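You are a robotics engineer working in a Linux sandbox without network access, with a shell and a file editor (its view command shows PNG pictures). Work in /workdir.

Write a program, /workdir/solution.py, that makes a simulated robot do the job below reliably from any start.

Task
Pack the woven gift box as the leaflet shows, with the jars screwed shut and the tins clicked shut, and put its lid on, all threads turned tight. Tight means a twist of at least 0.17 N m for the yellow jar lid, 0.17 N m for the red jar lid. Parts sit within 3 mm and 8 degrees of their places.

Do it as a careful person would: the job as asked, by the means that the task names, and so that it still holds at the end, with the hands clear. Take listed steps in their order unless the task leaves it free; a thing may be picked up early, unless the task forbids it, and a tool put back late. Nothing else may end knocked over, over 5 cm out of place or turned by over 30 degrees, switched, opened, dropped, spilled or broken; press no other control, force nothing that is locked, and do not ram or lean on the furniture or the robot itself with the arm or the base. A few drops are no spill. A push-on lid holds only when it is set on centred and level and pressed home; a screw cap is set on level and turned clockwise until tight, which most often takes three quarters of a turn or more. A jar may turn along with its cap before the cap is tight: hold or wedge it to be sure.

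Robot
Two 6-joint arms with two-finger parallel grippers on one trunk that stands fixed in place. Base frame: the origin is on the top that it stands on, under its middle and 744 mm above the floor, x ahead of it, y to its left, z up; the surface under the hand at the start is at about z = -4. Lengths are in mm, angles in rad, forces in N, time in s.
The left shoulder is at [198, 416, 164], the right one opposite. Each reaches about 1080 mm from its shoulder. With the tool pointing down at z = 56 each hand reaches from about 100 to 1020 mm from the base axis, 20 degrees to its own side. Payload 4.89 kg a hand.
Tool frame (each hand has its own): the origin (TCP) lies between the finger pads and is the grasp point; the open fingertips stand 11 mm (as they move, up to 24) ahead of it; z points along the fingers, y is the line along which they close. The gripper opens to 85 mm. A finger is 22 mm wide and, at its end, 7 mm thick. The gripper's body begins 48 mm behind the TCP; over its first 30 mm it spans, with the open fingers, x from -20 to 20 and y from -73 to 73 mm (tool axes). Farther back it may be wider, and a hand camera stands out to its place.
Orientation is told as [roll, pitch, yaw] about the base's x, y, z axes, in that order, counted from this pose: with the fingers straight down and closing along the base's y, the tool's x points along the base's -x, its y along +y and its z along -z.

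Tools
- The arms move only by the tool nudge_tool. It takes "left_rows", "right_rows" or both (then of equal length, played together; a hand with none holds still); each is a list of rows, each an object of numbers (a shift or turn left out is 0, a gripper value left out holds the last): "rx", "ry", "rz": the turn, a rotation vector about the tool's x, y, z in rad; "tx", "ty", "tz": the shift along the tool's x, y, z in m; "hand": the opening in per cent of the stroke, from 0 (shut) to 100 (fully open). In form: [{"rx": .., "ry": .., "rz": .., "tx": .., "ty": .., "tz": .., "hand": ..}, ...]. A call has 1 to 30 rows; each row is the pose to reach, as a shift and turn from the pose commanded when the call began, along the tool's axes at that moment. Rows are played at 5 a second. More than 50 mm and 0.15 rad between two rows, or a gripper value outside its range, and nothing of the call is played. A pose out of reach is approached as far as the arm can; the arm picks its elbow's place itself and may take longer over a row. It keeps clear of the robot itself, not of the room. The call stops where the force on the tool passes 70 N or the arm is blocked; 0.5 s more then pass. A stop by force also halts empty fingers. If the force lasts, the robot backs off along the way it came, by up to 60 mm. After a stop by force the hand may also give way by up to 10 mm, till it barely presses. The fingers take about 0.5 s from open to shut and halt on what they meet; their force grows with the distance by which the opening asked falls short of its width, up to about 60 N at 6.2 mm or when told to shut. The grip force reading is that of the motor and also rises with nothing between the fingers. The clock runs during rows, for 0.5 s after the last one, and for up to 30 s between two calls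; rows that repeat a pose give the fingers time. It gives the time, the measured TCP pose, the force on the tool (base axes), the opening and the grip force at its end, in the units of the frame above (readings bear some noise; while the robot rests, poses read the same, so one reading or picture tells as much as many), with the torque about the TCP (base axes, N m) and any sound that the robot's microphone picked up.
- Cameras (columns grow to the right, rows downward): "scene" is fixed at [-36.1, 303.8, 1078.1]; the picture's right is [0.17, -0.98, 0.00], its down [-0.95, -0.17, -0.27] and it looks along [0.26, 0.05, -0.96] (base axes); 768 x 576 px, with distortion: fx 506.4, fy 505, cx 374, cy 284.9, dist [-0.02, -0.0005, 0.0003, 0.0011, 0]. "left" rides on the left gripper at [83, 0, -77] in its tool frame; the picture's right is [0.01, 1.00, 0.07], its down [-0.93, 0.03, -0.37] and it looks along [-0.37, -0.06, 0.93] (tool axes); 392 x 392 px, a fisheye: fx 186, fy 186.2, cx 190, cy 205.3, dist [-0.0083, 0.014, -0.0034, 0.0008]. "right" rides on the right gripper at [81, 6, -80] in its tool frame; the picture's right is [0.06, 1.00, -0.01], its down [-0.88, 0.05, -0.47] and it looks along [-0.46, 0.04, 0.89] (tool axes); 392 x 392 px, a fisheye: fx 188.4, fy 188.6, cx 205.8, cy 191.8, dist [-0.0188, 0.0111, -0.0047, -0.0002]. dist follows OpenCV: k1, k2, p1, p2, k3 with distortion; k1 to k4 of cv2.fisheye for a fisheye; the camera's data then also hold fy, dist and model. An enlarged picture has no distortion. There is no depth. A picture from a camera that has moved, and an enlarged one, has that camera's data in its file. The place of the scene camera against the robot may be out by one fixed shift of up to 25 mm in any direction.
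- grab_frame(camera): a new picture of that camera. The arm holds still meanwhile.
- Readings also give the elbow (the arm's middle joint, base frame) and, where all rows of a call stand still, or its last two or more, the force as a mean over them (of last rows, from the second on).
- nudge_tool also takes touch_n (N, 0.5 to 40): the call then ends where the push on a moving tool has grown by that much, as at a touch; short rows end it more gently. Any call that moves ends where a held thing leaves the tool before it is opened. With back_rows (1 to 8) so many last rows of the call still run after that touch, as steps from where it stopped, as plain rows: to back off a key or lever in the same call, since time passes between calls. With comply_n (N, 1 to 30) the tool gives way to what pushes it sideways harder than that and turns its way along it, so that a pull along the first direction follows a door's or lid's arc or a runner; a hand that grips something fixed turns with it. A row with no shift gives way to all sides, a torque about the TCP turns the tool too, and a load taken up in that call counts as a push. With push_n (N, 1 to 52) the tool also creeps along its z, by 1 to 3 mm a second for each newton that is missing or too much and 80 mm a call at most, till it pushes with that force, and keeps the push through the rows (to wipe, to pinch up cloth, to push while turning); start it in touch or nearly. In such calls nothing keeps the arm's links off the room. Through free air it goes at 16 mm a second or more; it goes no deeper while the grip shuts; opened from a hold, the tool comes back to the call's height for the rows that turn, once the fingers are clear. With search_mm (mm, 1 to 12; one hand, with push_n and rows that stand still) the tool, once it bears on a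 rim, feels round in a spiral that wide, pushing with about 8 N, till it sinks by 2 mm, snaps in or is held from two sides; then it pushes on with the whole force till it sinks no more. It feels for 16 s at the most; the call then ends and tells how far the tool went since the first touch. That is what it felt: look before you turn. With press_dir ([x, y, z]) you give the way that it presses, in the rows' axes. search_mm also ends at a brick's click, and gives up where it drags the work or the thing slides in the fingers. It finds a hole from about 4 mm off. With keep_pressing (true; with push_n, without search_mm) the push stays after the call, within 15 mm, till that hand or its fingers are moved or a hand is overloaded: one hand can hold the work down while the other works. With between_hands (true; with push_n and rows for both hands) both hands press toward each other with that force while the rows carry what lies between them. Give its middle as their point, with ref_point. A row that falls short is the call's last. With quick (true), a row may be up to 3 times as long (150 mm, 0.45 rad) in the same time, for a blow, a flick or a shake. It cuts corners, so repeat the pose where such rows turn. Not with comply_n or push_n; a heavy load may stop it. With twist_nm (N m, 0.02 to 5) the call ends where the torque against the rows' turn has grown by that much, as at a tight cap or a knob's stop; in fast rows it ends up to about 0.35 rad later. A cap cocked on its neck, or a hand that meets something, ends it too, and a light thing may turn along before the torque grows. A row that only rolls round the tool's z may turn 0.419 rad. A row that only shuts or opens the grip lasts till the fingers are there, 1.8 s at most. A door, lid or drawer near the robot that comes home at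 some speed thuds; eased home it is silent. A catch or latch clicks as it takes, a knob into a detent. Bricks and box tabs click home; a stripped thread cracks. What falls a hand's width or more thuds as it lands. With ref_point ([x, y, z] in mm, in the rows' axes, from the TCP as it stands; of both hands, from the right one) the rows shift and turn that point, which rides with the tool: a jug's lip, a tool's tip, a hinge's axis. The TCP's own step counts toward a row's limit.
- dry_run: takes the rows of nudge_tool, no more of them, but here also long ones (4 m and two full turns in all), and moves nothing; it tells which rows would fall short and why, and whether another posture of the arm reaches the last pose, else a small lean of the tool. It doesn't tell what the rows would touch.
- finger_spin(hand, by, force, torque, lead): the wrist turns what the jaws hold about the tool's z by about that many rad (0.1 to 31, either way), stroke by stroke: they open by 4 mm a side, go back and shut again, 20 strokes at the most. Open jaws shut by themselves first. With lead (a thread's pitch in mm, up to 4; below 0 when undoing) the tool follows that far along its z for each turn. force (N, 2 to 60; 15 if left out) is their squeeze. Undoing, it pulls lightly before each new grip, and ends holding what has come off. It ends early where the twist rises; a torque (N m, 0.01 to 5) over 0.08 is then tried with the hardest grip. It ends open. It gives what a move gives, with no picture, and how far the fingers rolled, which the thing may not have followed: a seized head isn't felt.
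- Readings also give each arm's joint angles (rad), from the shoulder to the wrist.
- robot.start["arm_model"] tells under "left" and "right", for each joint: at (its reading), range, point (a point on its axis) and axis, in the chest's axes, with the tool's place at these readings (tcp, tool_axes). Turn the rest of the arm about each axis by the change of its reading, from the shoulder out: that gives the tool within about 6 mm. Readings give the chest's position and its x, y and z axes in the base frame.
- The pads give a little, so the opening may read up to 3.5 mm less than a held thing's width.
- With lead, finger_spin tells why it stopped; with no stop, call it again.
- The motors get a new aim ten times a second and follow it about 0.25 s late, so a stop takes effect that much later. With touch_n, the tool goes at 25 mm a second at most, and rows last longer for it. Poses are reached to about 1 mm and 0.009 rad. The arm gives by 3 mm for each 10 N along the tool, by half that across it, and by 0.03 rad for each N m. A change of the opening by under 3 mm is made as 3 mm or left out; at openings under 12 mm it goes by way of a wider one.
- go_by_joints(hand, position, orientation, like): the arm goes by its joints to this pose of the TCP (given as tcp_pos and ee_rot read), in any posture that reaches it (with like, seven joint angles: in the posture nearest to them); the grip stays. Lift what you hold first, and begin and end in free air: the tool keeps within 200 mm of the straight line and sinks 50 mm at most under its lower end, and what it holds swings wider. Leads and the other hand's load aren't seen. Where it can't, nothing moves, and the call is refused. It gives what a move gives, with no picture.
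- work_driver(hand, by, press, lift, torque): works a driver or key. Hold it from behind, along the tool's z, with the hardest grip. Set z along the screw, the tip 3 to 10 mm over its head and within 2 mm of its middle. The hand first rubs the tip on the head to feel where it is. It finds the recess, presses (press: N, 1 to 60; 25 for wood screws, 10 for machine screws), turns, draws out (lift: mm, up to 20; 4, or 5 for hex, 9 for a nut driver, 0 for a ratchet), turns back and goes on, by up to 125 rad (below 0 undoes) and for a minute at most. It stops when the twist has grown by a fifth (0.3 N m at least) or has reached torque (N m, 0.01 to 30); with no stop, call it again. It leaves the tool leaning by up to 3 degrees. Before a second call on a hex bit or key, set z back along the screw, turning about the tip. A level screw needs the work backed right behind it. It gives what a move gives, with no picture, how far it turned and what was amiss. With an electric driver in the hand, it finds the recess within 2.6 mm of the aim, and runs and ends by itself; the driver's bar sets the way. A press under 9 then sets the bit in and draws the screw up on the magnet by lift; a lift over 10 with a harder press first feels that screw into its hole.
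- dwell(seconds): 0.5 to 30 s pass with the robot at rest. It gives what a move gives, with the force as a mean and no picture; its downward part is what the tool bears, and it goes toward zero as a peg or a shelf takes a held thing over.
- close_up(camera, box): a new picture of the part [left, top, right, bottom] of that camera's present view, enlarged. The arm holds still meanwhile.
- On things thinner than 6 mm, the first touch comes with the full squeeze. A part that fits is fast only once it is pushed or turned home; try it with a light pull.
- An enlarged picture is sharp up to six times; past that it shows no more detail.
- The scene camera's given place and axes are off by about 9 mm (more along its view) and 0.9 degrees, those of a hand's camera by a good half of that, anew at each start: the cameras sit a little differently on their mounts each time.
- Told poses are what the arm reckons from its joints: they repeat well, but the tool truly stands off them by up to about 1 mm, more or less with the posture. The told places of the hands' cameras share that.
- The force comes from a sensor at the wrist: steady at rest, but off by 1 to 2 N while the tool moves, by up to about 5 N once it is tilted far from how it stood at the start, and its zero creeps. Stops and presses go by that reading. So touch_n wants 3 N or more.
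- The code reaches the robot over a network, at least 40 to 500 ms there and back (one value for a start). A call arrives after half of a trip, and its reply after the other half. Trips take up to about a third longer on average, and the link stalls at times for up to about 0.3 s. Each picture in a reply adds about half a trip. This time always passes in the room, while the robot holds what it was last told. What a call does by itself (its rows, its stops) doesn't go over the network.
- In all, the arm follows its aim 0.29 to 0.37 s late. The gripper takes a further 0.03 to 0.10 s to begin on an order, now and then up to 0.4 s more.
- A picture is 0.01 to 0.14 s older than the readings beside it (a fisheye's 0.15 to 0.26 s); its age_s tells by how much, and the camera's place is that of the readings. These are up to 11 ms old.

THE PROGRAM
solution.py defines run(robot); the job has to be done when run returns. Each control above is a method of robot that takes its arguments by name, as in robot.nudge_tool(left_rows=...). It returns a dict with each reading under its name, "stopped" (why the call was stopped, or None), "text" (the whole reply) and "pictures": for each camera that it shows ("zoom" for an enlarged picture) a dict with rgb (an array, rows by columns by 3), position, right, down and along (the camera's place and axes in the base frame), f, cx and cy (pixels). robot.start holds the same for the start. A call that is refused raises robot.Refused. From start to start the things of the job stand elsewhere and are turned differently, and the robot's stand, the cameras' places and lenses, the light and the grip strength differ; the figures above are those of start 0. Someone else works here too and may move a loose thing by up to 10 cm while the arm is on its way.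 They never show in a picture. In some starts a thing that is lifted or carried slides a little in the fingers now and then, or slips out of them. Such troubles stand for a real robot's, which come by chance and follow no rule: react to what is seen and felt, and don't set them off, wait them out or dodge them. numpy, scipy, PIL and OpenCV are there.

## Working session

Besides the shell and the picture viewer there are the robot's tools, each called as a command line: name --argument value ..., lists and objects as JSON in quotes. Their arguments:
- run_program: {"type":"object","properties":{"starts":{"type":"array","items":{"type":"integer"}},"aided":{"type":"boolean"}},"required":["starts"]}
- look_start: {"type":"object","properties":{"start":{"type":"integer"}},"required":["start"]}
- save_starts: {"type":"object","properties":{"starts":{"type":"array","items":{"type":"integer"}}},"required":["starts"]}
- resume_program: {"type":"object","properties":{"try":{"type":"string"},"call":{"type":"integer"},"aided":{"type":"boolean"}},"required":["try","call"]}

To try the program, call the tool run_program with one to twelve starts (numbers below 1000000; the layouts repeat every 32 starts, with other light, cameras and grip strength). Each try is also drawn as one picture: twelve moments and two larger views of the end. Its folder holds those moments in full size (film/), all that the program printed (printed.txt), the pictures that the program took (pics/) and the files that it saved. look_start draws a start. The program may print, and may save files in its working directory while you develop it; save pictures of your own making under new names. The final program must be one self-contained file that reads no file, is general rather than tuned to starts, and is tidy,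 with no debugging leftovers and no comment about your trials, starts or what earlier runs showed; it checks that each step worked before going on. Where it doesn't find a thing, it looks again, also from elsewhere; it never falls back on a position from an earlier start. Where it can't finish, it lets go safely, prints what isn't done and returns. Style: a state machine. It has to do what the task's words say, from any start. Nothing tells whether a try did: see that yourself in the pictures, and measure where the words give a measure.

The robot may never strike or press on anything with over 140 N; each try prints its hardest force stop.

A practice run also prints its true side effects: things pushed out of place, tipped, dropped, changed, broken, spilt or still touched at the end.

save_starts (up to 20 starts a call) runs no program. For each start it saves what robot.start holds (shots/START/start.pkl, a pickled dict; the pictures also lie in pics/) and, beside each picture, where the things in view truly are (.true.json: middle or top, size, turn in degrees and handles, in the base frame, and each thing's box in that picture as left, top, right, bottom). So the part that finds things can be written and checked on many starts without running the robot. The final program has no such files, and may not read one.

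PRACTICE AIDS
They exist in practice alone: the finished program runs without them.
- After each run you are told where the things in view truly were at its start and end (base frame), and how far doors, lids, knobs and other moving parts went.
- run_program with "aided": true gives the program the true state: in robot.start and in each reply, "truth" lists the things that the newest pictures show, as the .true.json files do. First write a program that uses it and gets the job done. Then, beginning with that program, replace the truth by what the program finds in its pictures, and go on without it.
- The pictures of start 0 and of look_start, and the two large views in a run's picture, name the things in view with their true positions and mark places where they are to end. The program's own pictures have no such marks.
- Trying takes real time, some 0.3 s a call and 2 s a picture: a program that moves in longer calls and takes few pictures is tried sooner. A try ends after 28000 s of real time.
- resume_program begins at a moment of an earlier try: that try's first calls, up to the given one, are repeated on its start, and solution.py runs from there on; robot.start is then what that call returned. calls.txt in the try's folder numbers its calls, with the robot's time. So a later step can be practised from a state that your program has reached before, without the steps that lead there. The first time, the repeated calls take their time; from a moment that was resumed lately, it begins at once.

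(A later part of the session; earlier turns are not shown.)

```bash
cd /workdir && cat dev/src/30_camera.py dev/src/40_edges.py
```

```text
# ---------------------------------------------------------------- cameras

class Picture:
    """A picture of a hand's camera, with its lens and its place."""

    def __init__(self, data, camera, robot_balls):
        self.rgb = np.asarray(data["rgb"])
        self.camera = camera
        self.focal = np.array([data["f"], data.get("fy", data["f"])])
        self.centre = np.array([data["cx"], data["cy"]]) - 0.4
        self.fisheye = np.asarray(data["dist"]) if data.get("model") == "fisheye" else None
        axes = np.array([data["right"], data["down"], data["along"]]).T
        self.told = Pose(np.array(data["position"], float), Rotation.from_matrix(axes).as_matrix())
        self.robot_balls = robot_balls
        self.cast = np.zeros(3, np.float32)

    @property
    def pose(self):
        fix = self.camera.correction
        return Pose(self.told.to_base(fix.pos), self.told.rot @ fix.rot)

    def bent(self, angle):
        return angle * np.polyval(np.r_[self.fisheye[::-1], 1], angle ** 2)

    def project_local(self, local):
        if self.fisheye is None:
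            flat = local[..., :2] / np.maximum(local[..., 2:], 1e-3)
        else:
            angle = np.minimum(np.arctan2(norm(local[..., :2]), local[..., 2]), 1.5)
            flat = unit(local[..., :2]) * self.bent(angle)[..., None]
        return flat * self.focal + self.centre

    def project(self, points):
        return self.project_local(self.pose.to_local(points))

    def directions(self, pixels):
        """The rays through pixels, in the camera's axes."""
        flat = (pixels - self.centre) / self.focal
        if self.fisheye is None:
            return unit(np.concatenate([flat, np.ones_like(flat[..., :1])], -1))
        angles = np.linspace(0, 1.5, 300)
        angle = np.interp(norm(flat), self.bent(angles), angles)[..., None]
        return np.concatenate([unit(flat) * np.sin(angle), np.cos(angle)], -1)

    @cached_property
    def shades(self):
        """Brightness and two colour axes, as logarithms, so that steps don't depend on the light."""
        axes = np.array([[1, 1, 1], [2.4, -2.4, 0], [1.2, 1.2, -2.4]], np.float32) / 3
        return np.log(self.rgb.astype(np.float32) + 20) @ axes.T

    @cached_property
    def free(self):
        """The pixels that show the room, not the robot, what it holds or the lens's rim."""
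        height, width = self.rgb.shape[:2]
        rays = self.directions(np.stack(np.meshgrid(np.arange(1.5, width, 4),
                                                    np.arange(1.5, height, 4)), -1))
        centres = self.pose.to_local(self.robot_balls[:, :3])
        sines = (self.robot_balls[:, 3] + 2) / norm(centres)
        outside = sines < 0.75
        hidden = (rays @ unit(centres[outside]).T > np.sqrt(1 - sines[outside] ** 2)).any(-1)
        if self.fisheye is not None:
            hidden |= rays[..., 2] < np.cos(1.02)
        return cv2.resize((~hidden).astype(np.float32), (width, height))

    @staticmethod
    def pick(image, pixels):
        """The image's values at these pixels; zero outside it."""
        flat = np.clip(pixels, -9, 9000).reshape(-1, pixels.shape[-2], 2).astype(np.float32)
        values = cv2.remap(image, flat, None, cv2.INTER_LINEAR)
        return values.reshape(pixels.shape[:-1] + image.shape[2:])

    def shows(self, pixels):
        return self.pick(self.free, pixels) > 0.99


class Camera:
    """The camera on one hand, and the error of its told place."""

    def __init__(self, rig, arm):
        self.rig, self.arm = rig, arm
        self.correction = Pose(np.zeros(3), np.eye(3))
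        self.lens = self.frame()
        self.mount = Pose(arm.pose.to_local(self.lens.told.pos), arm.pose.rot.T @ self.lens.told.rot)

    def picture(self, data, of_load=False):
        arm, other = self.arm, self.rig.other(self.arm)
        trunk = np.linspace(np.c_[TRUNK[0], TRUNK[2]], np.c_[TRUNK[1], TRUNK[2]], 30).reshape(-1, 4)
        return Picture(data, self, np.vstack([
            placed_balls(hand_balls(arm.opening), *arm.pose),
            placed_balls(NO_LOAD if of_load else arm.load, *arm.pose),
            placed_balls(hand_balls(other.opening), *other.pose),
            arm.link_balls(arm.joints)[:sum(LINK_BALLS[:3])], other.link_balls(other.joints), trunk]))

    def frame(self):
        return self.picture(self.rig.call("grab_frame", camera=self.arm.side)["pictures"][self.arm.side])

    def zoom(self, points, of_load=False):
        """An enlarged picture that holds these points."""
        told = self.mount.to_local(self.arm.pose.to_local(points))
        local = self.correction.to_local(told)
        flat = local[:, :2] / np.maximum(local[:, 2:], 1.0)
        middle, half = (flat.max(0) + flat.min(0)) / 2, np.ptp(flat, axis=0).max() / 2
        corners = np.clip(middle + half * np.array([[-1, -1], [-1, 1], [1, -1], [1, 1]]), -1.6, 1.6)
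        pixels = np.sort(self.lens.project_local(np.c_[corners, np.ones(4)]), axis=0)
        box = np.clip(np.r_[np.floor(pixels[1]), np.ceil(pixels[2])], 0, self.lens.rgb.shape[0])
        reply = self.rig.call("close_up", camera=self.arm.side, box=box.astype(int).tolist())
        return self.picture(reply["pictures"]["zoom"], of_load)

    def above(self, place, yaw, lean=0.0):
        """The tool's pose that brings the camera to this place."""
        pose = Pose.down(place, yaw, lean)
        return pose.shifted(-pose.rot @ self.mount.to_base(self.correction.pos))

    def viewpoint(self, subject, place, yaw):
        """The easiest pose from which the camera sees subject, near this place and tool yaw."""
        shifts = [np.zeros(3)] + [r * heading(a) for r in (35, 70, 120) for a in np.arange(8) * np.pi / 4]
        options = sorted(((0.012 * norm(shift) + 0.005 * rise + 0.3 * abs(spin) + abs(lean),
                           tuple(place + shift + rise * UP), yaw + spin, lean)
                          for shift in shifts for rise in (0, 50, 110)
                          for spin in np.arange(-7, 9) * np.pi / 8 for lean in (0, 0.35, -0.35)))
        best = (np.inf, None)
        for first in range(0, len(options), 150):
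            part = options[first:first + 150]
            if part[0][0] >= best[0]:
                break
            poses = [self.above(*option[1:]) for option in part]
            sight = unit(np.array([pose.to_local(subject) for pose in poses]) - self.mount.pos)
            seen = (sight[:, 0] > -0.45) & (sight[:, 0] < 0.35) & (np.abs(sight[:, 1]) < 0.55)
            costs = np.where(seen, [option[0] for option in part], np.inf)
            costs += self.rig.strain(self.arm, poses, least=8)
            for i in np.argsort(costs):
                if costs[i] < best[0] and self.rig.can_make_way(self.arm, [poses[i]]):
                    best = (costs[i], poses[i])
        if best[1] is None:
            raise Setback(f"the {self.arm.side} camera cannot look at {np.round(subject)}")
        return best[1]


def feature_tracks(pictures):
    """Spots seen in several pictures: for each sighting its spot, its picture and its ray."""
    sift = cv2.SIFT_create(contrastThreshold=0.015, enable_precise_upscale=True)
    rays, looks = [], []
    for picture in pictures:
        mask = cv2.erode((picture.free > 0.99).astype(np.uint8), np.ones((9, 9), np.uint8))
        spots, look = sift.detectAndCompute(cv2.cvtColor(picture.rgb, cv2.COLOR_RGB2GRAY), mask)
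        rays.append(picture.directions(np.array([s.pt for s in spots]).reshape(-1, 2)))
        looks.append(look)
    first = np.cumsum([0] + [len(r) for r in rays])
    pairs = [np.zeros((0, 2), int)]
    for i, j in itertools.combinations(range(len(pictures)), 2):
        baseline = pictures[j].told.pos - pictures[i].told.pos
        if min(len(rays[i]), len(rays[j])) < 3 or norm(baseline) < 20:
            continue
        matches = np.array([(a.queryIdx, a.trainIdx)
                            for a, b in cv2.BFMatcher().knnMatch(looks[i], looks[j], k=2)
                            if a.distance < 0.75 * b.distance], int).reshape(-1, 2)
        a = rays[i][matches[:, 0]] @ pictures[i].told.rot.T
        b = rays[j][matches[:, 1]] @ pictures[j].told.rot.T
        across = np.cross(a, b)
        depth = (np.cross(baseline, b) * across).sum(-1) / (norm(across) ** 2 + 1e-12)
        height = pictures[i].told.pos[2] + depth * a[:, 2]
        meet = (np.abs(unit(across) @ baseline) < 30) & (depth > 140) & (depth < 900) & (height > -90)
        pairs.append(matches[meet] + [first[i], first[j]])
    pairs = np.vstack(pairs)
    graph = coo_matrix((np.ones(len(pairs)), pairs.T), shape=(first[-1], first[-1]))
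    return (connected_components(graph, directed=False)[1],
            np.repeat(np.arange(len(pictures)), np.diff(first)), np.vstack(rays))


def calibrate(camera, pictures):
    """Finds how the camera truly sits on the hand, so that rays to the same spots meet."""
    spots, views, rays = feature_tracks(pictures)
    places, axes = stacked([p.told for p in pictures])
    kept, error = np.ones(len(spots), bool), np.zeros(6)

    def misses(guess):
        origins = (places + axes @ guess[:3])[views[kept]]
        lines = np.einsum("nij,nj->ni", (axes @ turn(guess[3:] / 1000))[views[kept]], rays[kept])
        across = np.eye(3) - lines[:, :, None] * lines[:, None, :]
        sums, pulls = np.zeros((index.max() + 1, 3, 3)), np.zeros((index.max() + 1, 3, 1))
        np.add.at(sums, index, across)
        np.add.at(pulls, index, across @ origins[..., None])
        points = np.linalg.solve(sums + 1e-9 * np.eye(3), pulls)[..., 0]
        return np.r_[(unit(points[index] - origins) - lines).ravel(), guess * 5e-5]

    for limit in (0.02, 0.006, 0.004, 0.003, 0.003):
        kept &= np.bincount(spots, kept)[spots] >= 2
        if kept.sum() < 120:
            raise Setback(f"the {camera.arm.side} camera saw too little to be calibrated")
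        index = np.unique(spots[kept], return_inverse=True)[1]
        fit = least_squares(misses, error, loss="cauchy", f_scale=limit / 3, max_nfev=15)
        error = fit.x
        kept[np.flatnonzero(kept)[norm(fit.fun[:-6].reshape(-1, 3)) > limit]] = False
    camera.correction = Pose(error[:3], turn(error[3:] / 1000))
    return kept.sum()


# ---------------------------------------------------------------- fitting edge models

class Edges(namedtuple("Edges", "points along outward facing sign")):
    """Points on a thing's edges, each seen only from the side that it faces.

    sign: 1 brighter inside, -1 darker inside, 0 any change.
    """

    def __add__(self, other):
        return Edges(*(np.concatenate(pair) for pair in zip(self, other)))

    def placed(self, pose, scale):
        return Edges(pose.to_base(self.points * scale), self.along @ pose.rot.T,
                     self.outward @ pose.rot.T, self.facing @ pose.rot.T, self.sign)


def level_edges(points, outward, sign, slope):
    """Level edges that face up, or outward by slope."""
    return Edges(points, np.cross(UP, outward), outward,
                 np.cos(slope) * UP + np.sin(slope) * outward, np.full(len(points), sign))


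def ring(radius, z, sign=0, slope=0.0, count=48):
    outward = heading(np.arange(count) * 2 * np.pi / count)
    return level_edges(radius * outward + z * UP, outward, sign, slope)


def sides(axis, offset, span, z, sign=0, slope=0.0, count=14):
    """Two facing straight edges at plus and minus offset on a level axis."""
    outward = np.repeat([np.eye(3)[axis], -np.eye(3)[axis]], count, axis=0)
    spread = np.tile(np.linspace(-span, span, count), 2)[:, None]
    return level_edges(offset * outward + spread * np.cross(UP, outward) + z * UP, outward, sign, slope)


def rectangle(half_x, half_y, z, sign=0, slope=0.0, count=14):
    return (sides(0, half_x, 0.88 * half_y, z, sign, slope, count)
            + sides(1, half_y, 0.88 * half_x, z, sign, slope, round(count * half_x / half_y)))


def edge_strength(steps, sign):
    """How well changes of shade, taken outward across an edge, suit its sign."""
    return np.where(sign == 0, norm(steps), np.maximum(-sign * steps[..., 0], 0))


def in_sight(picture, edges, screens):
    """Which edge points face the camera and lie behind none of these blocks."""
    sight = picture.pose.pos - edges.points
    steps = edges.points + np.arange(3.0, 100, 5)[:, None, None] * unit(sight)
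    balls = np.concatenate([steps, np.ones_like(steps[..., :1])], -1)
    return np.all([(sight * edges.facing).sum(-1) > 0]
                  + [block.gaps(balls).min(0) > 0 for block in screens], 0)


def in_picture(picture, edges):
    """The edges' pixels, their outward normals there, and the pixels to a millimetre."""
    pixels = picture.project(edges.points)
    along = unit(picture.project(edges.points + 0.1 * edges.along) - pixels)
    normals = along[:, ::-1] * [1, -1]
    outward = picture.project(edges.points + 0.1 * edges.outward) - pixels
    normals *= np.sign((normals * outward).sum(-1, keepdims=True))
    local = picture.pose.to_local(edges.points.mean(0))
    return pixels, normals, picture.focal[0] / (local[2] if picture.fisheye is None else norm(local))


def search_edges(pictures, edges, pose, scale, shifts, spins, blur=0.6, screens=()):
    """Of all these shifts and turns of a pose, the one at which the edges show best."""
    scores = np.zeros((len(spins), len(shifts)))
    for picture in pictures:
        width = max(1.0, blur * in_picture(picture, edges.placed(pose, scale))[2])
        image = cv2.GaussianBlur(picture.shades, (0, 0), width)
        for i, spin in enumerate(spins):
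            placed = edges.placed(Pose(pose.pos, turn(spin) @ pose.rot), scale)
            across = width * in_picture(picture, placed)[1]
            pixels = picture.project(placed.points + shifts[:, None])
            strength = edge_strength(picture.pick(image, pixels + across)
                                     - picture.pick(image, pixels - across), edges.sign)
            shown = (picture.shows(pixels + across) & picture.shows(pixels - across)
                     & in_sight(picture, placed, screens))
            scores[i] += np.where(shown, strength / (strength + 0.15), 0.15).mean(1)
    spin, shift = np.unravel_index(scores.argmax(), scores.shape)
    return Pose(pose.pos + shifts[shift], turn(spins[spin]) @ pose.rot)


def lattice(first, second, step):
    """Shifts that span plus and minus two vectors."""
    a, b = (np.linspace(-1, 1, 2 * int(np.ceil(norm(v) / step)) + 1)[:, None] * v for v in (first, second))
    return (a[:, None] + b).reshape(-1, 3)


def nearest_edges(picture, placed, reach, screens):
    """Looks across each model edge for the picture's: its pixel, normal, and whether shown and found."""
    pixels, normals, density = in_picture(picture, placed)
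    image = cv2.GaussianBlur(picture.shades, (0, 0), 0.8)
    span = max(reach * density, 2.0)
    offsets = np.arange(-np.ceil(span) - 1.5, np.ceil(span) + 1.75, 0.5)
    line = pixels[:, None] + offsets[:, None] * normals[:, None]
    sideways = (normals[:, ::-1] * [1, -1])[:, None]
    profile = np.mean([picture.pick(image, line + k * sideways) for k in (-1.5, 0, 1.5)], 0)
    strength = edge_strength(profile[:, 4:] - profile[:, :-4], placed.sign[:, None])
    before, middle, after = strength[:, :-2], strength[:, 1:-1], strength[:, 2:]
    offsets = offsets[3:-3]
    rating = middle * (middle >= before) * (middle >= after) * np.exp(-(offsets / span) ** 2)
    best = np.arange(len(pixels)), rating.argmax(1)
    bow = np.minimum(before[best] - 2 * middle[best] + after[best], -1e-6)
    offset = offsets[best[1]] + np.clip(0.25 * (before[best] - after[best]) / bow, -0.5, 0.5)
    shown = picture.shows(line).all(1) & in_sight(picture, placed, screens)
    return pixels + offset[:, None] * normals, normals / density, shown, shown & (rating[best] > 0.025)


Fit = namedtuple("Fit", "pose scale support weakest")


def fit_edges(pictures, edges, pose, scale, freedoms, reaches=(1.5, 0.8, 0.6), slack=0.3, screens=()):
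    """Settles a model onto the pictures' edges.

    Each row of freedoms is a likely change: a shift, a turn and a change of scale.
    """
    freedoms = np.asarray(freedoms, float)
    amounts = np.zeros(len(freedoms))

    def changed(amounts):
        change = amounts @ freedoms
        return Pose(pose.pos + change[:3], turn(change[3:6]) @ pose.rot), scale + change[6]

    def misses(amounts):
        points = edges.placed(*changed(amounts)).points
        parts = [((picture.project(points) - pixels) * normals).sum(-1)[found]
                 for picture, (pixels, normals, _, found) in zip(pictures, matches)]
        return np.concatenate(parts + [0.5 * slack * amounts])

    for reach in reaches:
        placed = edges.placed(*changed(amounts))
        matches = [nearest_edges(picture, placed, reach, screens) for picture in pictures]
        result = least_squares(misses, amounts, loss="cauchy", f_scale=slack * reach / reaches[-1],
                               max_nfev=12)
        amounts = result.x
    close = np.split(np.abs(result.fun) < 1.5 * slack, np.cumsum([match[3].sum() for match in matches]))
    close, shown = np.array([(part.sum(), match[2].sum()) for part, match in zip(close, matches)]).T
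    return Fit(*changed(amounts), close.sum() / (shown.sum() + 1), ((close + 2) / (shown + 3)).min())


def freedoms(shift=(0, 0, 0), spin=(0, 0, 0), scale=0.0, axes=np.eye(3)):
    """Rows for fit_edges: likely shifts along and turns about the given axes."""
    rows = np.zeros((7, 7))
    rows[:3, :3], rows[3:6, 3:6], rows[6, 6] = (axes * shift).T, (axes * spin).T, scale
    return rows[rows.any(1)]
```

```bash
cd /workdir && cat dev/src/50_things.py dev/src/60_finder.py
```

```text
# ---------------------------------------------------------------- the things

class Tint(namedtuple("Tint", "hue vividness lightness")):
    """Ranges of colour, taken against the table's grey; the hue is in degrees."""

    def match(self, colours):
        hue = np.degrees(np.arctan2(colours[..., 2], colours[..., 1]))
        hue = wrap(hue - np.mean(self.hue), 360) + np.mean(self.hue)
        values = hue, norm(colours[..., 1:]), colours[..., 0]
        return np.exp(-sum(((value - np.clip(value, *limits)) / soft) ** 2
                           for value, limits, soft in zip(values, self, (8, 0.06, 0.12))))


WOOD = Tint((55, 82), (0.28, 0.8), (-0.9, 0.45))
PALE_WOOD = Tint((58, 85), (0.28, 0.7), (-0.15, 0.5))
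DARK_WOOD = Tint((30, 75), (0.2, 0.6), (-0.9, -0.05))
PAPER = Tint((-180, 180), (0.0, 0.13), (0.25, 1.5))


@dataclass(frozen=True, eq=False)
class Shape:
    """A kind of thing at scale 1, with its origin in the middle of its foot."""
    half: tuple
    height: float
    period: float             # the turn after which it looks the same; 0 if it is round
    top: tuple                # half sizes and height of the coloured patch seen from above
    edges: Edges
    mark: Edges = None        # where a second colour shows, such as a label's
    width: float = 0.0        # between the fingers
    depth: float = 0.0        # of the fingertips under its highest point
    squeeze: float = 0.0      # by which the opening asked falls short of its width
    hold_at: tuple = (0,)     # how far from its middle it may be taken, the best first

    def corners(self, margin=0.0):
        signs = np.array(list(itertools.product((-1, 1), (-1, 1), (0, 1))))
        return signs * [self.half[0] + margin, self.half[1] + margin, self.height]

    def balls(self):
        """Balls that cover it while it is carried."""
        radius = np.clip(0.45 * min(self.half), 5, 16)
        extents = np.maximum(np.r_[self.half, self.top[2] / 2] - 0.8 * radius, 0)
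        axes = [np.linspace(-e, e, 1 + int(np.ceil(1.3 * e / radius))) for e in extents]
        return np.array(list(itertools.product(*axes, [radius]))) + [0, 0, self.top[2] / 2, 0]

    def turns(self):
        """The turns that leave it as it is."""
        return np.arange(0, 2 * np.pi - 0.01, self.period or np.pi / 12)

    @property
    def margin(self):
        return min(0.3 * min(self.top[:2]) + 1, 10)

    def outline(self, margin):
        """Points that far outside the rim of the top patch, as many on each side."""
        half_x, half_y, z = self.top
        if not self.period:
            return ring(half_x + margin, z).points
        along = np.clip(0.06 * half_x / abs(margin), 1, 4) * margin
        return (sides(0, half_x + along, 0.6 * half_y, z, count=24)
                + sides(1, half_y + margin, 0.85 * half_x, z, count=24)).points


SIDE_ON = 1.8
FLOOR, RIM, LEDGE = 4.0, 50.0, 34.5
CELL = np.array([57.0, 28.4])


def divider(half, hold_at):
    edges = sides(1, 1.5, half - 4, 42, 1, count=24) + sides(0, half, 0.8, 41.5, count=6)
    return Shape((half, 1.5), 42, np.pi, (half, 1.5, 42), edges, None, 3, 16, 9, hold_at)


def cap(radius, top, below=None):
    edges = ring(radius, top - 1, slope=-0.2) + ring(radius, top - 15, slope=SIDE_ON)
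    half = radius if below is None else below.half[0]
    return Shape((half, half), top, 0, (radius, radius, top), edges, None, 2 * radius, 10, 8)


BOX = Shape((94.1, 65.5), RIM, np.pi, (90, 62, 45), rectangle(83.7, 55.2, RIM, -1))
WOVEN_LID = Shape((94.6, 66), 84, np.pi, (93, 65, 62), rectangle(92.4, 64.2, 62),
                  ring(6, 83, count=12), 25, 14, 25)
LONG_DIVIDER, SHORT_DIVIDER = divider(83, (0, 14, -14)), divider(54.5, (24, 35, 16))
DIVIDERS = (LONG_DIVIDER, SHORT_DIVIDER)
HOLDER = Shape((46, 46), 19, np.pi / 2, (48, 48, 22), rectangle(45, 45, 19))
JAR = Shape((22, 22), 72, 0, (20, 20, 58),
            ring(21, 55.5) + ring(22, 46, slope=SIDE_ON) + ring(22, 10, slope=SIDE_ON),
            ring(22, 43.7, slope=1.95) + ring(22, 12, slope=1.95), 34.6, 12, 4)
TIN = Shape((21, 21), 72, 0, (15, 15, 64),
            ring(17.9, 72, 1) + ring(17.1, 72, -1) + ring(21, 62.5, 1, -0.9, 24)
            + ring(21.1, 56.5, slope=SIDE_ON) + ring(21.1, 3, slope=SIDE_ON),
            ring(21, 52.7, slope=1.95) + ring(21, 6, slope=1.95), 38, 12, 4)
JAR_LID, TIN_LID = cap(20.5, 15), cap(21, 15)
SHUT_JAR, SHUT_TIN = cap(20.5, 75, JAR), cap(21, 75, TIN)
CARTON = Shape((20, 20), 75, np.pi / 2, (20, 20, 75),
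               rectangle(20, 20, 75) + rectangle(20, 20, 0, slope=SIDE_ON), None, 40, 12, 1.2)

SHEET = Pose(np.array([-101.2, -21.7, 6.0]), turn([np.pi / 3, 0, 0]))
LEAFLET = Shape((49, 17), 75, 2 * np.pi, (49, 34, 43.5),
                rectangle(49.2, 34.3, 0, -1).placed(SHEET @ Pose.upright([101.2, 43.3, 0]), 1)
                + rectangle(210, 149, 0, 1).placed(SHEET @ Pose.upright([0, 149, 0]), 1),
                (sides(0, 178, 30, 0) + sides(0, 25, 30, 0)).placed(SHEET @ Pose.upright([0, 45, 0]), 1))
DRAWN_CELLS = {       # where the picture of the filled box shows the top of what is in each cell
    (-1, -1): (29, 136, 0), (0, -1): (46, 139.5, 0), (1, -1): (63.5, 124.5, 0),
    (-1, 1): (37, 148, 0), (0, 1): (54.5, 152, 0), (1, 1): (72, 137, 0)}
INKS = {"yellow": Tint((60, 95), (0.25, 1.0), (-0.6, 0.0)),
        "red": Tint((5, 45), (0.18, 1.0), (-0.8, -0.1)),
        "green": Tint((125, 185), (0.12, 1.0), (-0.8, -0.1)),
        "blue": Tint((-145, -95), (0.15, 1.0), (-0.8, -0.1)),
        "purple": Tint((-75, -25), (0.2, 1.0), (-1.4, -0.3)),
        "white": Tint((-180, 180), (0.0, 0.12), (-0.4, 0.1))}


@dataclass(eq=False)
class Thing:
    name: str
    shape: Shape
    tint: Tint
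    mark_tint: Tint = None
    pose: Pose = None
    scale: float = 1.0
    host: "Thing" = None      # what it goes into or onto
    seat: Pose = None         # its place there, at scale 1
    packed: bool = False
    refuted: list = field(default_factory=list)      # places where a close look did not find it

    def points(self, local):
        return self.pose.to_base(np.asarray(local) * self.scale)

    @property
    def summit(self):
        return self.points(self.shape.height * UP)

    @property
    def width(self):
        return self.shape.width * self.scale

    @property
    def place(self):
        """The pose in which it is to end."""
        return self.host.pose @ Pose(self.seat.pos * self.scale, self.seat.rot)

    @property
    def merged(self):
        """Whether it is a lid that has become part of its vessel."""
        return self.packed and self.host.shape is not BOX

    def misplacement(self):
        """How far it is from its place: sideways, upward and in yaw."""
        miss = self.pose.pos - self.place.pos
        yaw = self.shape.period and wrap(self.pose.bearing - self.place.bearing, self.shape.period)
        return norm(miss[:2]), miss[2], abs(yaw)

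    @property
    def near_place(self):
        return bool(self.host and self.pose and self.host.pose) and self.misplacement()[0] < 12

    def block(self, half_x, half_y, height):
        return Block.standing(self.pose.pos, self.pose.bearing, self.scale * half_x, self.scale * half_y,
                              self.pose.pos[2] + self.scale * height, not self.shape.period)

    @property
    def blocks(self):
        if self.shape is BOX:
            return [self.block(*BOX.half, LEDGE), self.block(88, 59.5, RIM)]
        if self.shape is WOVEN_LID:
            return [self.block(*WOVEN_LID.half, 62), self.block(13, 13, WOVEN_LID.height)]
        if self.shape is LEAFLET:
            stand = Pose(self.points(SHEET.to_base([0, 149, -100])), self.pose.rot @ SHEET.rot)
            return [Block(stand, self.scale * np.array([212, 152, 102]))]
        return [self.block(*self.shape.half, self.shape.height)]


def all_things():
    return {thing.name: thing for thing in (
        Thing("woven lid", WOVEN_LID, WOOD, DARK_WOOD),
        Thing("box", BOX, WOOD),
        Thing("leaflet", LEAFLET, WOOD, PAPER),
        Thing("yellow jar", JAR, Tint((60, 78), (0.64, 1.5), (-0.35, 0.15)),
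              Tint((62, 90), (0.45, 1.5), (-0.8, 0.1))),
        Thing("red jar", JAR, Tint((60, 78), (0.36, 0.58), (-0.08, 0.3)),
              Tint((5, 45), (0.3, 1.3), (-1.2, -0.1))),
        Thing("green tin", TIN, Tint((60, 80), (0.27, 0.55), (-0.4, 0.15)),
              Tint((125, 185), (0.15, 0.7), (-1.2, -0.1))),
        Thing("blue tin", TIN, Tint((45, 68), (0.27, 0.55), (-0.5, 0.1)),
              Tint((-135, -100), (0.16, 0.9), (-1.2, -0.1))),
        Thing("yellow lid", JAR_LID, Tint((68, 88), (0.58, 1.8), (-0.3, 0.4))),
        Thing("red lid", JAR_LID, Tint((8, 47), (0.48, 1.2), (-0.6, 0.1))),
        Thing("green lid", TIN_LID, Tint((142, 175), (0.24, 0.7), (-0.65, 0.1))),
        Thing("blue lid", TIN_LID, Tint((-130, -106), (0.34, 0.9), (-0.55, 0.2))),
        Thing("purple carton", CARTON, Tint((-66, -34), (0.26, 0.6), (-0.45, 0.15))),
        Thing("white carton", CARTON, PAPER),
        Thing("divider holder", HOLDER, DARK_WOOD),
        Thing("long divider", LONG_DIVIDER, PALE_WOOD),
        Thing("first short divider", SHORT_DIVIDER, PALE_WOOD),
        Thing("second short divider", SHORT_DIVIDER, PALE_WOOD))}


# ---------------------------------------------------------------- finding things in pictures

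WORK_AREA = np.array([[-110.0, -450.0], [700.0, 980.0]])


def colours(pictures, points, facing=None):
    """For each picture the shades at these points, masked where it does not show them well."""
    found = []
    for picture in pictures:
        pixels, sight = picture.project(points), unit(picture.pose.pos - points)
        shown = picture.shows(pixels) & (sight[..., 2] > 0.5)
        if facing is not None:
            shown &= (sight * facing).sum(-1) > 0
        found.append(np.ma.array(picture.pick(picture.shades, pixels) - picture.cast,
                                 mask=np.repeat(~shown[..., None], 3, -1)))
    return np.ma.stack(found)


def grid(area, step, z):
    xs, ys = (np.arange(low, high, step) for low, high in np.transpose(area))
    return np.stack(np.meshgrid(xs, ys, [z], indexing="ij"), -1)[:, :, 0]


class Ground:
    """The shades all over the table, by which each picture's colour cast is taken out."""

    STEP = 8.0

    def __init__(self, pictures, z):
        self.points = grid(WORK_AREA, self.STEP, z)
        seen = colours(pictures, self.points)
        casts = np.zeros((len(pictures), 1, 1, 3))
        for _ in range(4):
            self.shades = np.ma.median(seen - casts, 0)
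            casts = np.ma.median(seen - self.shades, (1, 2), keepdims=True).filled(0)
        ahead = norm(self.points[..., :2] - [280, 150]) < 280
        samples = self.shades[ahead].compressed().reshape(-1, 3)
        grey = np.median(samples, 0)
        for _ in range(8):
            grey = np.average(samples, 0, np.exp(-norm((samples - grey) / [0.3, 0.05, 0.05]) ** 2))
        self.shades -= grey
        for picture in pictures:
            self.balance(picture)

    @cached_property
    def bare(self):
        """Where nothing but the table's grey was seen."""
        return norm(self.shades.filled(9) / [0.5, 0.12, 0.12]) < 1

    def balance(self, picture):
        change = (colours([picture], self.points)[0] - self.shades)[self.bare]
        picture.cast = picture.cast + np.ma.median(change, 0).filled(0)
        return picture


def likeness(pictures, thing):
    """How well the colours at the thing's pose suit it, from 0 to 1."""
    shape = thing.shape
    inside = thing.points(shape.outline(-shape.margin))
    seen = colours(pictures, inside).compressed().reshape(-1, 3)
    score = thing.tint.match(seen).sum() / (len(seen) + 1)
    if shape.mark is not None:
        mark = shape.mark.placed(thing.pose, thing.scale)
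        seen = colours(pictures, mark.points, mark.facing).compressed().reshape(-1, 3)
        score *= min(1.0, 3 * (thing.mark_tint.match(seen).sum() + 0.5) / (len(seen) + 3))
    return score


def patches(pictures, thing, area, step, foot):
    """Poses at which a patch of the thing's colour and outline stands out, the clearest first."""
    shape, half = thing.shape, np.array(thing.shape.top[:2])
    points = grid(area, step, foot + shape.top[2] * thing.scale)
    seen = colours(pictures, points)
    shown = ~seen.mask[..., 0]
    share = ((thing.tint.match(seen.data) * shown).sum(0) / (shown.sum(0) + 0.3)).astype(np.float32)
    margin = shape.margin
    yaws = np.arange(0, min(shape.period, np.pi) or 1e-9, 1.5 * margin / half.max())
    reach = int((norm(half) + 4 * margin) * thing.scale / step) + 2
    scores = []
    for yaw in yaws:
        kernel = np.zeros((2 * reach + 1,) * 2, np.float32)
        for side, weight in ((-margin, 1.0), (1.5 * margin, -0.7)):
            cells = np.rint(shape.outline(side) @ turn(UP * yaw).T * thing.scale / step).astype(int)
            np.add.at(kernel, (cells[:, 0] + reach, cells[:, 1] + reach), weight / len(cells))
        scores.append(cv2.filter2D(share, -1, kernel, borderType=cv2.BORDER_CONSTANT))
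    best, yaw = np.max(scores, 0), yaws[np.argmax(scores, 0)] - np.pi
    peaks = (best == ndimage.maximum_filter(best, int((half.min() + 20) / step))) & (best > 0.2)
    order = np.argsort(-best[peaks])
    return [(score, Pose.upright(at_height(point, foot), yaw))
            for score, point, yaw in zip(best[peaks][order], points[peaks][order], yaw[peaks][order])]


def sightings(pictures, thing, others, area, step, foot, unsure=0.0):
    """Places where the thing may stand, clear of the others, with their scores; the best first."""
    found = []
    size = norm(thing.shape.edges.points[:, :2]).max()
    free = freedoms((step, step, 2), (0, 0, 0.1 * bool(thing.shape.period)), unsure)
    for score, pose in patches(pictures, thing, area, step, foot):
        middle = np.r_[pose.pos + 12 * UP, 0.6 * min(thing.shape.half)]
        if any(other.blocks[0].gaps(middle) < 0 for other in others):
            continue
        near = sorted((p for p in pictures if p.shows(p.project(pose.pos[None] + 30 * UP))[0]),
                      key=lambda p: norm(p.pose.pos - pose.pos))[:6] or pictures
        reaches = np.geomspace(step + (0.02 + unsure) * size, 0.6 * step, 4)
        fit = fit_edges(near, thing.shape.edges, pose, thing.scale, free, reaches, 0.15 + 0.15 * step)
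        guess = replace(thing, pose=fit.pose, scale=fit.scale)
        found.append((np.sqrt(score * likeness(near, guess)) * fit.support, guess))
        if len(found) == 8:
            break
    return sorted(found, key=lambda item: -item[0])
```

```bash
cd /workdir && cat dev/src/70_bench.py dev/src/80_grasps.py
```

```text
# ---------------------------------------------------------------- keeping track of the table

CRUISE = 260.0
SURVEY = {       # x, y, z, yaw and lean of the tool; together the pictures cover the work area
    "right": [(450, -250, 280, 0.0, 0), (370, -300, 280, -1.6, 0.2), (230, -130, 260, 3.1, 0),
              (420, -80, 260, 1.6, 0.2), (380, 260, 260, 1.5, 0), (170, 190, 260, 2.4, 0.15),
              (110, 170, 260, 1.7, 0.1), (330, 40, 260, 3.1, -0.25)],
    "left": [(20, 790, 280, -2.4, 0.1), (180, 800, 280, 3.0, 0.2), (400, 760, 280, 1.5, 0),
             (430, 520, 300, 0.3, 0), (410, 560, 260, 3.0, 0.2), (400, 330, 260, 2.0, 0),
             (440, 300, 260, 0.2, -0.1), (420, 60, 260, -1.2, 0.2), (200, 130, 260, -2.8, 0),
             (330, 60, 260, 0, 0.2)]}
SWEEP = [(-2.5, 0, 0), (-1.9, 0.3, 20), (-1.25, 0, 40), (-0.6, -0.3, 30), (0, 0, 0),
         (0.6, 0.3, 0), (1.25, 0, 40), (1.9, -0.3, 30), (2.5, 0, 0)]       # yaw, lean and rise
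UNSEEN_ROOM = [Block.standing([0, 0], 0, 3000, 3000, 90), Block.standing([1600, 0], 0, 1000, 3000, 900)]
LEAST_SCORE, LEAST_SUPPORT = 0.11, 0.42


class Bench:
    """What is known of the things on the table, and the ways of looking at them."""

    def __init__(self, rig):
        self.rig = rig
        self.cameras = {arm: Camera(rig, arm) for arm in rig.arms}
        self.things = all_things()
        self.box, self.leaflet = self.things["box"], self.things["leaflet"]
        self.holder = self.things["divider holder"]
        self.dividers = [thing for thing in self.things.values() if thing.shape in DIVIDERS]
        self.table = -4.0
        self.ground = None
        self.held = None
        self.measured_by = None       # the arm that last measured the box
        self.overview = {}
        self.calibrated = []
        rig.obstacles = self.obstacles

    def standing(self, ignore=()):
        return [thing for thing in self.things.values()
                if thing.pose and thing is not self.held and thing not in ignore and not thing.merged]

    def contents(self):
        return [thing for thing in self.standing() if thing.near_place]

    def obstacles(self, ignore):
        if not self.leaflet.pose:
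            return UNSEEN_ROOM
        sheet = self.leaflet.pose
        wall = Block.standing(self.leaflet.points([0, 170, 0]) + 500 * sheet.rot[:, 1], sheet.bearing,
                              3000, 500, 900)
        return ([Block.standing([0, 0], 0, 3000, 3000, self.table), wall]
                + [block for thing in self.standing(ignore) for block in thing.blocks])

    def note(self, thing, pose):
        """Takes down a new pose; what is in the box moves with it."""
        if thing is self.box and thing.pose:
            for content in self.contents():
                content.pose = pose @ thing.pose.inverse() @ content.pose
        thing.pose = pose

    def go(self, arm, goal, **how):
        """Travels low with a load or over a short way, else high over whatever else stands about."""
        far = self.held is None and norm((goal.pos - arm.aim.pos)[:2]) > 300
        self.rig.travel(arm, goal, CRUISE if far else min(goal.pos[2], arm.aim.pos[2]), **how)

    def park(self, arm):
        parks = [park for park in self.rig.parks(arm) if abs(park.pos[1]) > 450]
        self.rig.travel(arm, parks[0], CRUISE)

    def view(self, arm, subject, place, yaw, **how):
        self.go(arm, self.cameras[arm].viewpoint(subject, place, yaw), rest=3, **how)

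    def photo(self, arm, thing, margin=14.0):
        return self.cameras[arm].zoom(thing.points(thing.shape.corners(margin)), thing is self.held)

    # -- finding

    def survey(self, rise=0.0):
        """Pictures of the whole work area, from both hands."""
        for arm in reversed(self.rig.arms):
            camera, pictures = self.cameras[arm], []
            for x, y, z, yaw, lean in SURVEY[arm.side]:
                try:
                    self.rig.travel(arm, Pose.down([x, y, z + rise], yaw + rise / 60, lean), CRUISE, rest=3)
                except Slipped:
                    raise
                except Setback:
                    continue
                pictures.append(camera.frame())
            self.overview[arm] = pictures
            if arm not in self.calibrated:
                calibrate(camera, pictures)
        pictures = sum(self.overview.values(), [])
        self.ground = Ground(pictures, self.table)
        return pictures

    def look_round(self, arm, centre, height, radius, count, field=None):
        """Pictures from all round a spot, enlarged to this half width if one is given."""
        pictures, camera, yaw = [], self.cameras[arm], arm.pose.yaw
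        for angle in yaw + np.arange(count) * 2 * np.pi / count:
            self.view(arm, centre, at_height(centre, height) + radius * heading(angle), yaw)
            if field:
                picture = camera.zoom(at_height(centre, self.table + 40) + ring(field, 0).points)
            else:
                picture = camera.frame()
            pictures.append(self.ground.balance(picture))
        return pictures

    def candidates(self, pictures, thing, area):
        """Where these pictures may show the thing, with scores; the best first."""
        if thing in self.dividers:
            others = self.standing([thing, self.holder])
            found = sum((sightings(pictures, thing, others, area, 1.0, self.table + foot)
                         for foot in (0, 4.5)), [])
        else:
            inside = self.contents() if thing is self.box else [self.box] + self.dividers
            others = self.standing([thing] + (inside if thing is self.box or thing.shape.half[0] < 30 else []))
            unsure = 0.05 if thing is self.leaflet or not self.calibrated else 0.0
            found = sightings(pictures, thing, others, area, 4.0, self.table, unsure)
        found = [(score * 0.5 ** sum(norm((guess.pose.pos - spot)[:2]) < 10 for spot in thing.refuted), guess)
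                 for score, guess in found]
        return sorted((item for item in found if item[0] > LEAST_SCORE), key=lambda item: -item[0])

    def find(self, pictures, thing, area=WORK_AREA):
        found = self.candidates(pictures, thing, area)
        if thing is self.holder:
            found.sort(key=lambda item: norm(item[1].pose.pos - self.box.pose.pos) / 1500 - item[0])
        if found:
            self.note(thing, found[0][1].pose)
            thing.scale = found[0][1].scale
        return bool(found)

    def find_dividers(self, arm, centre):
        """Looks closely round a spot for the dividers that are not yet in the box."""
        pictures = self.look_round(arm, centre, self.table + 290, 45, 3, field=170)
        area = centre[:2] + np.array([[-190], [190]])
        loose = [thing for thing in self.dividers if not thing.packed and thing is not self.held]
        for thing in loose:
            thing.pose = None
        for thing in loose:
            self.find(pictures, thing, area)

    def search(self, arm, thing, attempt):
        """Looks for a thing round where it was last seen; on later attempts all over the table."""
        last = (thing.pose or self.holder.pose).pos
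        if attempt > 1:
            pictures = self.survey(20.0 * (attempt % 3))
            if thing not in self.dividers:
                return self.find(pictures, thing)
            self.find(pictures, self.holder)
            last = self.holder.pose.pos
        if thing in self.dividers:
            self.find_dividers(arm, last + 50 * min(attempt, 2) * heading(2.4 * attempt))
            return bool(thing.pose)
        pictures = self.look_round(arm, last, self.table + 280 + 50 * attempt, 80 + 30 * attempt, 5)
        return self.find(pictures, thing, last[:2] + (240 + 100 * attempt) * np.array([[-1], [1]]))

    # -- measuring

    def sweep(self, arm):
        """Calibrates a camera by turning it over the box; the first time also sizes the box."""
        def poses(spot):
            facing = arm.mirror * arm.polar(Pose.down(spot, 0))[0]
            wanted = [Pose.down(spot + rise * UP, facing + yaw, lean) for yaw, lean, rise in SWEEP]
            return [pose for pose, gap in zip(wanted, self.rig.own_gaps(arm, wanted)) if gap > 20]

        camera, box, frames, zooms = self.cameras[arm], self.box, [], []
        shifts = sorted(lattice(np.array([100, 0, 0]), np.array([0, 100, 0]), 50), key=norm)
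        for pose in max((poses(box.pose.pos + shift + 155 * UP) for shift in shifts), key=len):
            self.go(arm, pose, rest=3)
            frames.append(camera.frame())
            zooms.append(self.photo(arm, box, 25))
        calibrate(camera, self.overview[arm] + frames + zooms)
        fit = fit_edges(zooms, BOX.edges, box.pose, box.scale,
                        freedoms((2, 2, 2), (0, 0, 0.02), 0 if self.calibrated else 0.02),
                        (2.5, 1.5, 0.8, 0.6), screens=self.screens(box))
        if fit.weakest < LEAST_SUPPORT:
            raise Missing(box)
        self.note(box, fit.pose)
        if not self.calibrated:
            self.table = fit.pose.pos[2]
            for thing in self.things.values():
                if thing is not self.leaflet:
                    thing.scale, thing.pose = fit.scale, thing.pose and thing.pose.at_height(self.table)
        self.calibrated.append(arm)

    def screens(self, thing):
        """The blocks that may hide parts of a thing."""
        through = [thing, self.leaflet] + ([self.box] + self.dividers if thing in self.dividers else [])
        return [block for other in self.standing(through) if norm(other.pose.pos - thing.pose.pos) < 220
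                for block in other.blocks]

    def measure(self, pictures, thing, doubt=10.0):
        """Takes a thing's pose from close pictures; it has to be within doubt of the last one."""
        shape, screens = thing.shape, self.screens(thing)
        spins = np.arange(-4, 5) / shape.half[0] if shape.period else [0.0]
        shifts = lattice(doubt * thing.pose.rot[:, 0], doubt * thing.pose.rot[:, 1], 0.6)
        pose = search_edges(pictures, shape.edges, thing.pose, thing.scale, shifts,
                            [spin * UP for spin in spins], 0.5, screens)
        fit = fit_edges(pictures, shape.edges, pose, thing.scale,
                        freedoms((2, 2, 0.3 * (len(pictures) > 1)), (0, 0, 0.03 * bool(shape.period))),
                        (1.0, 0.7, 0.6), screens=screens)
        if min(fit.support, fit.weakest + 0.1) < LEAST_SUPPORT:
            raise Missing(thing)
        self.note(thing, fit.pose)
        thing.refuted.clear()

    def inspect(self, arm, things, yaw, height, beyond=0.0):
        """Measures things from two sides, with the camera this high and this far past them."""
        subject = np.mean([thing.summit for thing in things], 0)
        pictures = {thing: [] for thing in things}
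        for side in (-1, 1):
            place = at_height(subject, height) + beyond * heading(yaw)
            self.view(arm, subject, place + 38 * side * heading(yaw + np.pi / 2), yaw)
            for thing in things:
                pictures[thing].append(self.photo(arm, thing))
        for thing in things:
            self.measure(pictures[thing], thing)
        if self.box in things:
            self.measured_by = arm

    # -- the leaflet

    def read_leaflet(self, arm):
        """The colour that the leaflet's picture of the filled box shows in each cell."""
        leaflet, camera = self.leaflet, self.cameras[arm]
        spots = np.array(list(DRAWN_CELLS.values()), float)

        def on_sheet(points):
            return leaflet.points(SHEET.to_base(points))

        self.view(arm, on_sheet(spots.mean(0)), on_sheet([40, 250, 250]), leaflet.pose.bearing + np.pi / 2)
        fit = fit_edges([camera.frame()], LEAFLET.edges, leaflet.pose, leaflet.scale,
                        freedoms((5, 5, 2), (0, 0, 0.02)), (10, 5, 3), 0.8)
        if fit.support < LEAST_SUPPORT:
            raise Missing(leaflet)
        leaflet.pose = fit.pose
        picture = camera.zoom(on_sheet(spots.mean(0) + ring(55, 0).points))

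        def shades(points):
            return picture.pick(picture.shades, picture.project(on_sheet(points)))

        paper = np.median(shades(spots.mean(0) + ring(42, 0).points), 0)
        shifts = lattice(np.array([5, 0, 0]), np.array([0, 5, 0]), 1.0)
        dots = shifts[:, None, None] + spots[:, None] + ring(2.5, 0, count=10).points
        suits = np.stack([tint.match(shades(dots) - paper).mean(-1) for tint in INKS.values()], -1)
        suit = max(suits, key=lambda table: table[linear_sum_assignment(-table)].sum())
        cells, inks = linear_sum_assignment(-suit)
        if np.sort(suit[cells, inks])[1] < 0.4:
            raise Setback("the leaflet could not be read")
        return {list(INKS)[ink]: list(DRAWN_CELLS)[cell] for cell, ink in zip(cells, inks)}


# ---------------------------------------------------------------- choosing how to take and set down

RELEASE_GAP = 4.5
LEANS = (0.0, 0.2, -0.2, 0.4, -0.4, 0.6, -0.6)


class Grasp(namedtuple("Grasp", "arm yaw lean along depth gap")):
    """A way to take a thing: the tool's yaw against it, and how much wider the fingers open."""

    def tool(self, thing, pose=None):
        """The tool's pose that holds the thing where it is, or in the given pose."""
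        middle = thing.shape.height * thing.scale - self.depth / 2
        reach = min(self.depth / 2, (middle - 3 - 11 * abs(np.sin(self.lean))) / np.cos(self.lean))
        local = Pose.down(middle * UP + self.along * heading(self.yaw), self.yaw, self.lean)
        return (pose or thing.pose) @ local.ahead(reach - tip_ahead(thing.width))

    def before(self, thing, pose=None):
        """The pose from which the fingers go down round the thing."""
        return self.tool(thing, pose).ahead(-self.depth - 25)


def grasps(bench, arm, thing, leans=(0.0,)):
    """The ways in which this arm can take the thing, with their costs; the easiest first."""
    rig, shape = bench.rig, thing.shape
    yaws = shape.turns() + (np.pi / 2 if shape is WOVEN_LID else 0)
    ignore = [thing] + ([bench.box] + bench.dividers if thing.near_place and shape in DIVIDERS else [])
    found = []
    for gap, gap_cost in ((18, 0.0), (10, 0.25), (5, 0.7)):
        options = [Grasp(arm, yaw, lean, along, depth, gap) for yaw in yaws for lean in leans
                   for along in shape.hold_at for depth in (shape.depth, 0.75 * shape.depth, 6.0)]
        how = dict(opening=thing.width + gap, ignore=ignore)
        costs = (rig.strain(arm, [grasp.tool(thing) for grasp in options], least=-1, **how)
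                 + 0.5 * rig.strain(arm, [grasp.before(thing) for grasp in options], **how)
                 + 0.5 * rig.strain(arm, [grasp.tool(thing).shifted(100 * UP) for grasp in options], **how))
        outward = np.clip(norm(thing.pose.pos - bench.box.pose.pos) / 300, 0, 1) * unit(
            thing.pose.pos - bench.box.pose.pos)
        for cost, grasp in zip(costs, options):
            cost += (gap_cost + 1.5 * abs(grasp.lean) + 0.1 * shape.hold_at.index(grasp.along)
                     + 3 * (1 - grasp.depth / shape.depth)
                     + 0.05 * outward @ heading(thing.pose.bearing + grasp.yaw))
            if np.isfinite(cost):
                found.append((cost, grasp))
    found.sort(key=lambda item: item[0])
    return ((cost, grasp) for cost, grasp in found[:80]
            if rig.can_make_way(arm, [grasp.tool(thing), grasp.tool(thing).shifted(100 * UP)]))


def easiest_turn(bench, grasp, thing, place):
    """Of the poses that put the thing at this place, the easiest for the hand, and its cost."""
    rig, arm = bench.rig, grasp.arm
    options = [place.turned(angle) for angle in thing.shape.turns()]
    tools = [grasp.tool(thing, pose) for pose in options]
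    ignore = [thing, thing.host] + (bench.dividers if thing.shape in DIVIDERS else [])
    how = dict(opening=thing.width + RELEASE_GAP, load=NO_LOAD, ignore=ignore)
    costs = (rig.strain(arm, tools, least=-5, **how)
             + 0.5 * rig.strain(arm, [tool.shifted(90 * UP) for tool in tools], **how)
             + [0.02 * abs(arm.polar(tool)[3] - arm.polar(arm.pose)[3]) for tool in tools])
    return costs.min(), options[costs.argmin()]


def free_spots(bench, thing):
    """Spots of bare table among the job's things with room for this one; nearest the box first."""
    ground, radius = bench.ground, norm(thing.shape.half) * thing.scale
    room = ndimage.distance_transform_edt(ndimage.median_filter(ground.bare, 3)) * ground.STEP
    spots = ground.points[::3, ::3][room[::3, ::3] > radius + 15] * [1, 1, 0] + bench.table * UP
    balls = np.c_[spots + 10 * UP, np.full(len(spots), radius + 35)]
    clear = np.all([block.gaps(balls) > 0 for block in bench.obstacles([thing])[1:]], 0)
    return sorted(spots[clear], key=lambda spot: norm(spot - bench.box.pose.pos))[:120]


def direct_grasp(bench, thing, at_work=None):
    """The easiest upright grasp that also sets the thing in its place, and its cost."""
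    best = (np.inf, None)
    for arm in bench.rig.arms:
        for cost, grasp in itertools.islice(grasps(bench, arm, thing), 1):
            cost += easiest_turn(bench, grasp, thing, thing.place)[0]
            cost += 1.0 * (arm not in bench.calibrated) + (2.0 if thing.near_place else 0.2) * (arm is not at_work)
            if cost < best[0]:
                best = (cost, grasp)
    return best


def resting_place(bench, grasp, thing):
    """A pose on the table that this grasp can put the thing in, from where it can be packed."""
    for spot in free_spots(bench, thing):
        cost, pose = easiest_turn(bench, grasp, thing, Pose.upright(spot, thing.pose.bearing))
        if cost > 1.5:
            continue
        upright = grasp._replace(arm=bench.calibrated[0], lean=0.0)
        if easiest_turn(bench, upright, thing, pose)[0] < 0.9:
            return pose
    raise Setback(f"there is no free spot for the {thing.name}")


def choose_grasp(bench, thing, at_work):
    """How to take the thing, and whether it first has to be brought within easier reach."""
    grasp = direct_grasp(bench, thing, at_work)[1]
    if grasp:
        return grasp, False
    options = [option for arm in bench.rig.arms
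               for option in itertools.islice(grasps(bench, arm, thing, LEANS), 1)]
    if not options:
        raise Setback(f"neither hand can take the {thing.name} where it stands")
    return min(options, key=lambda option: option[0])[1], True
```

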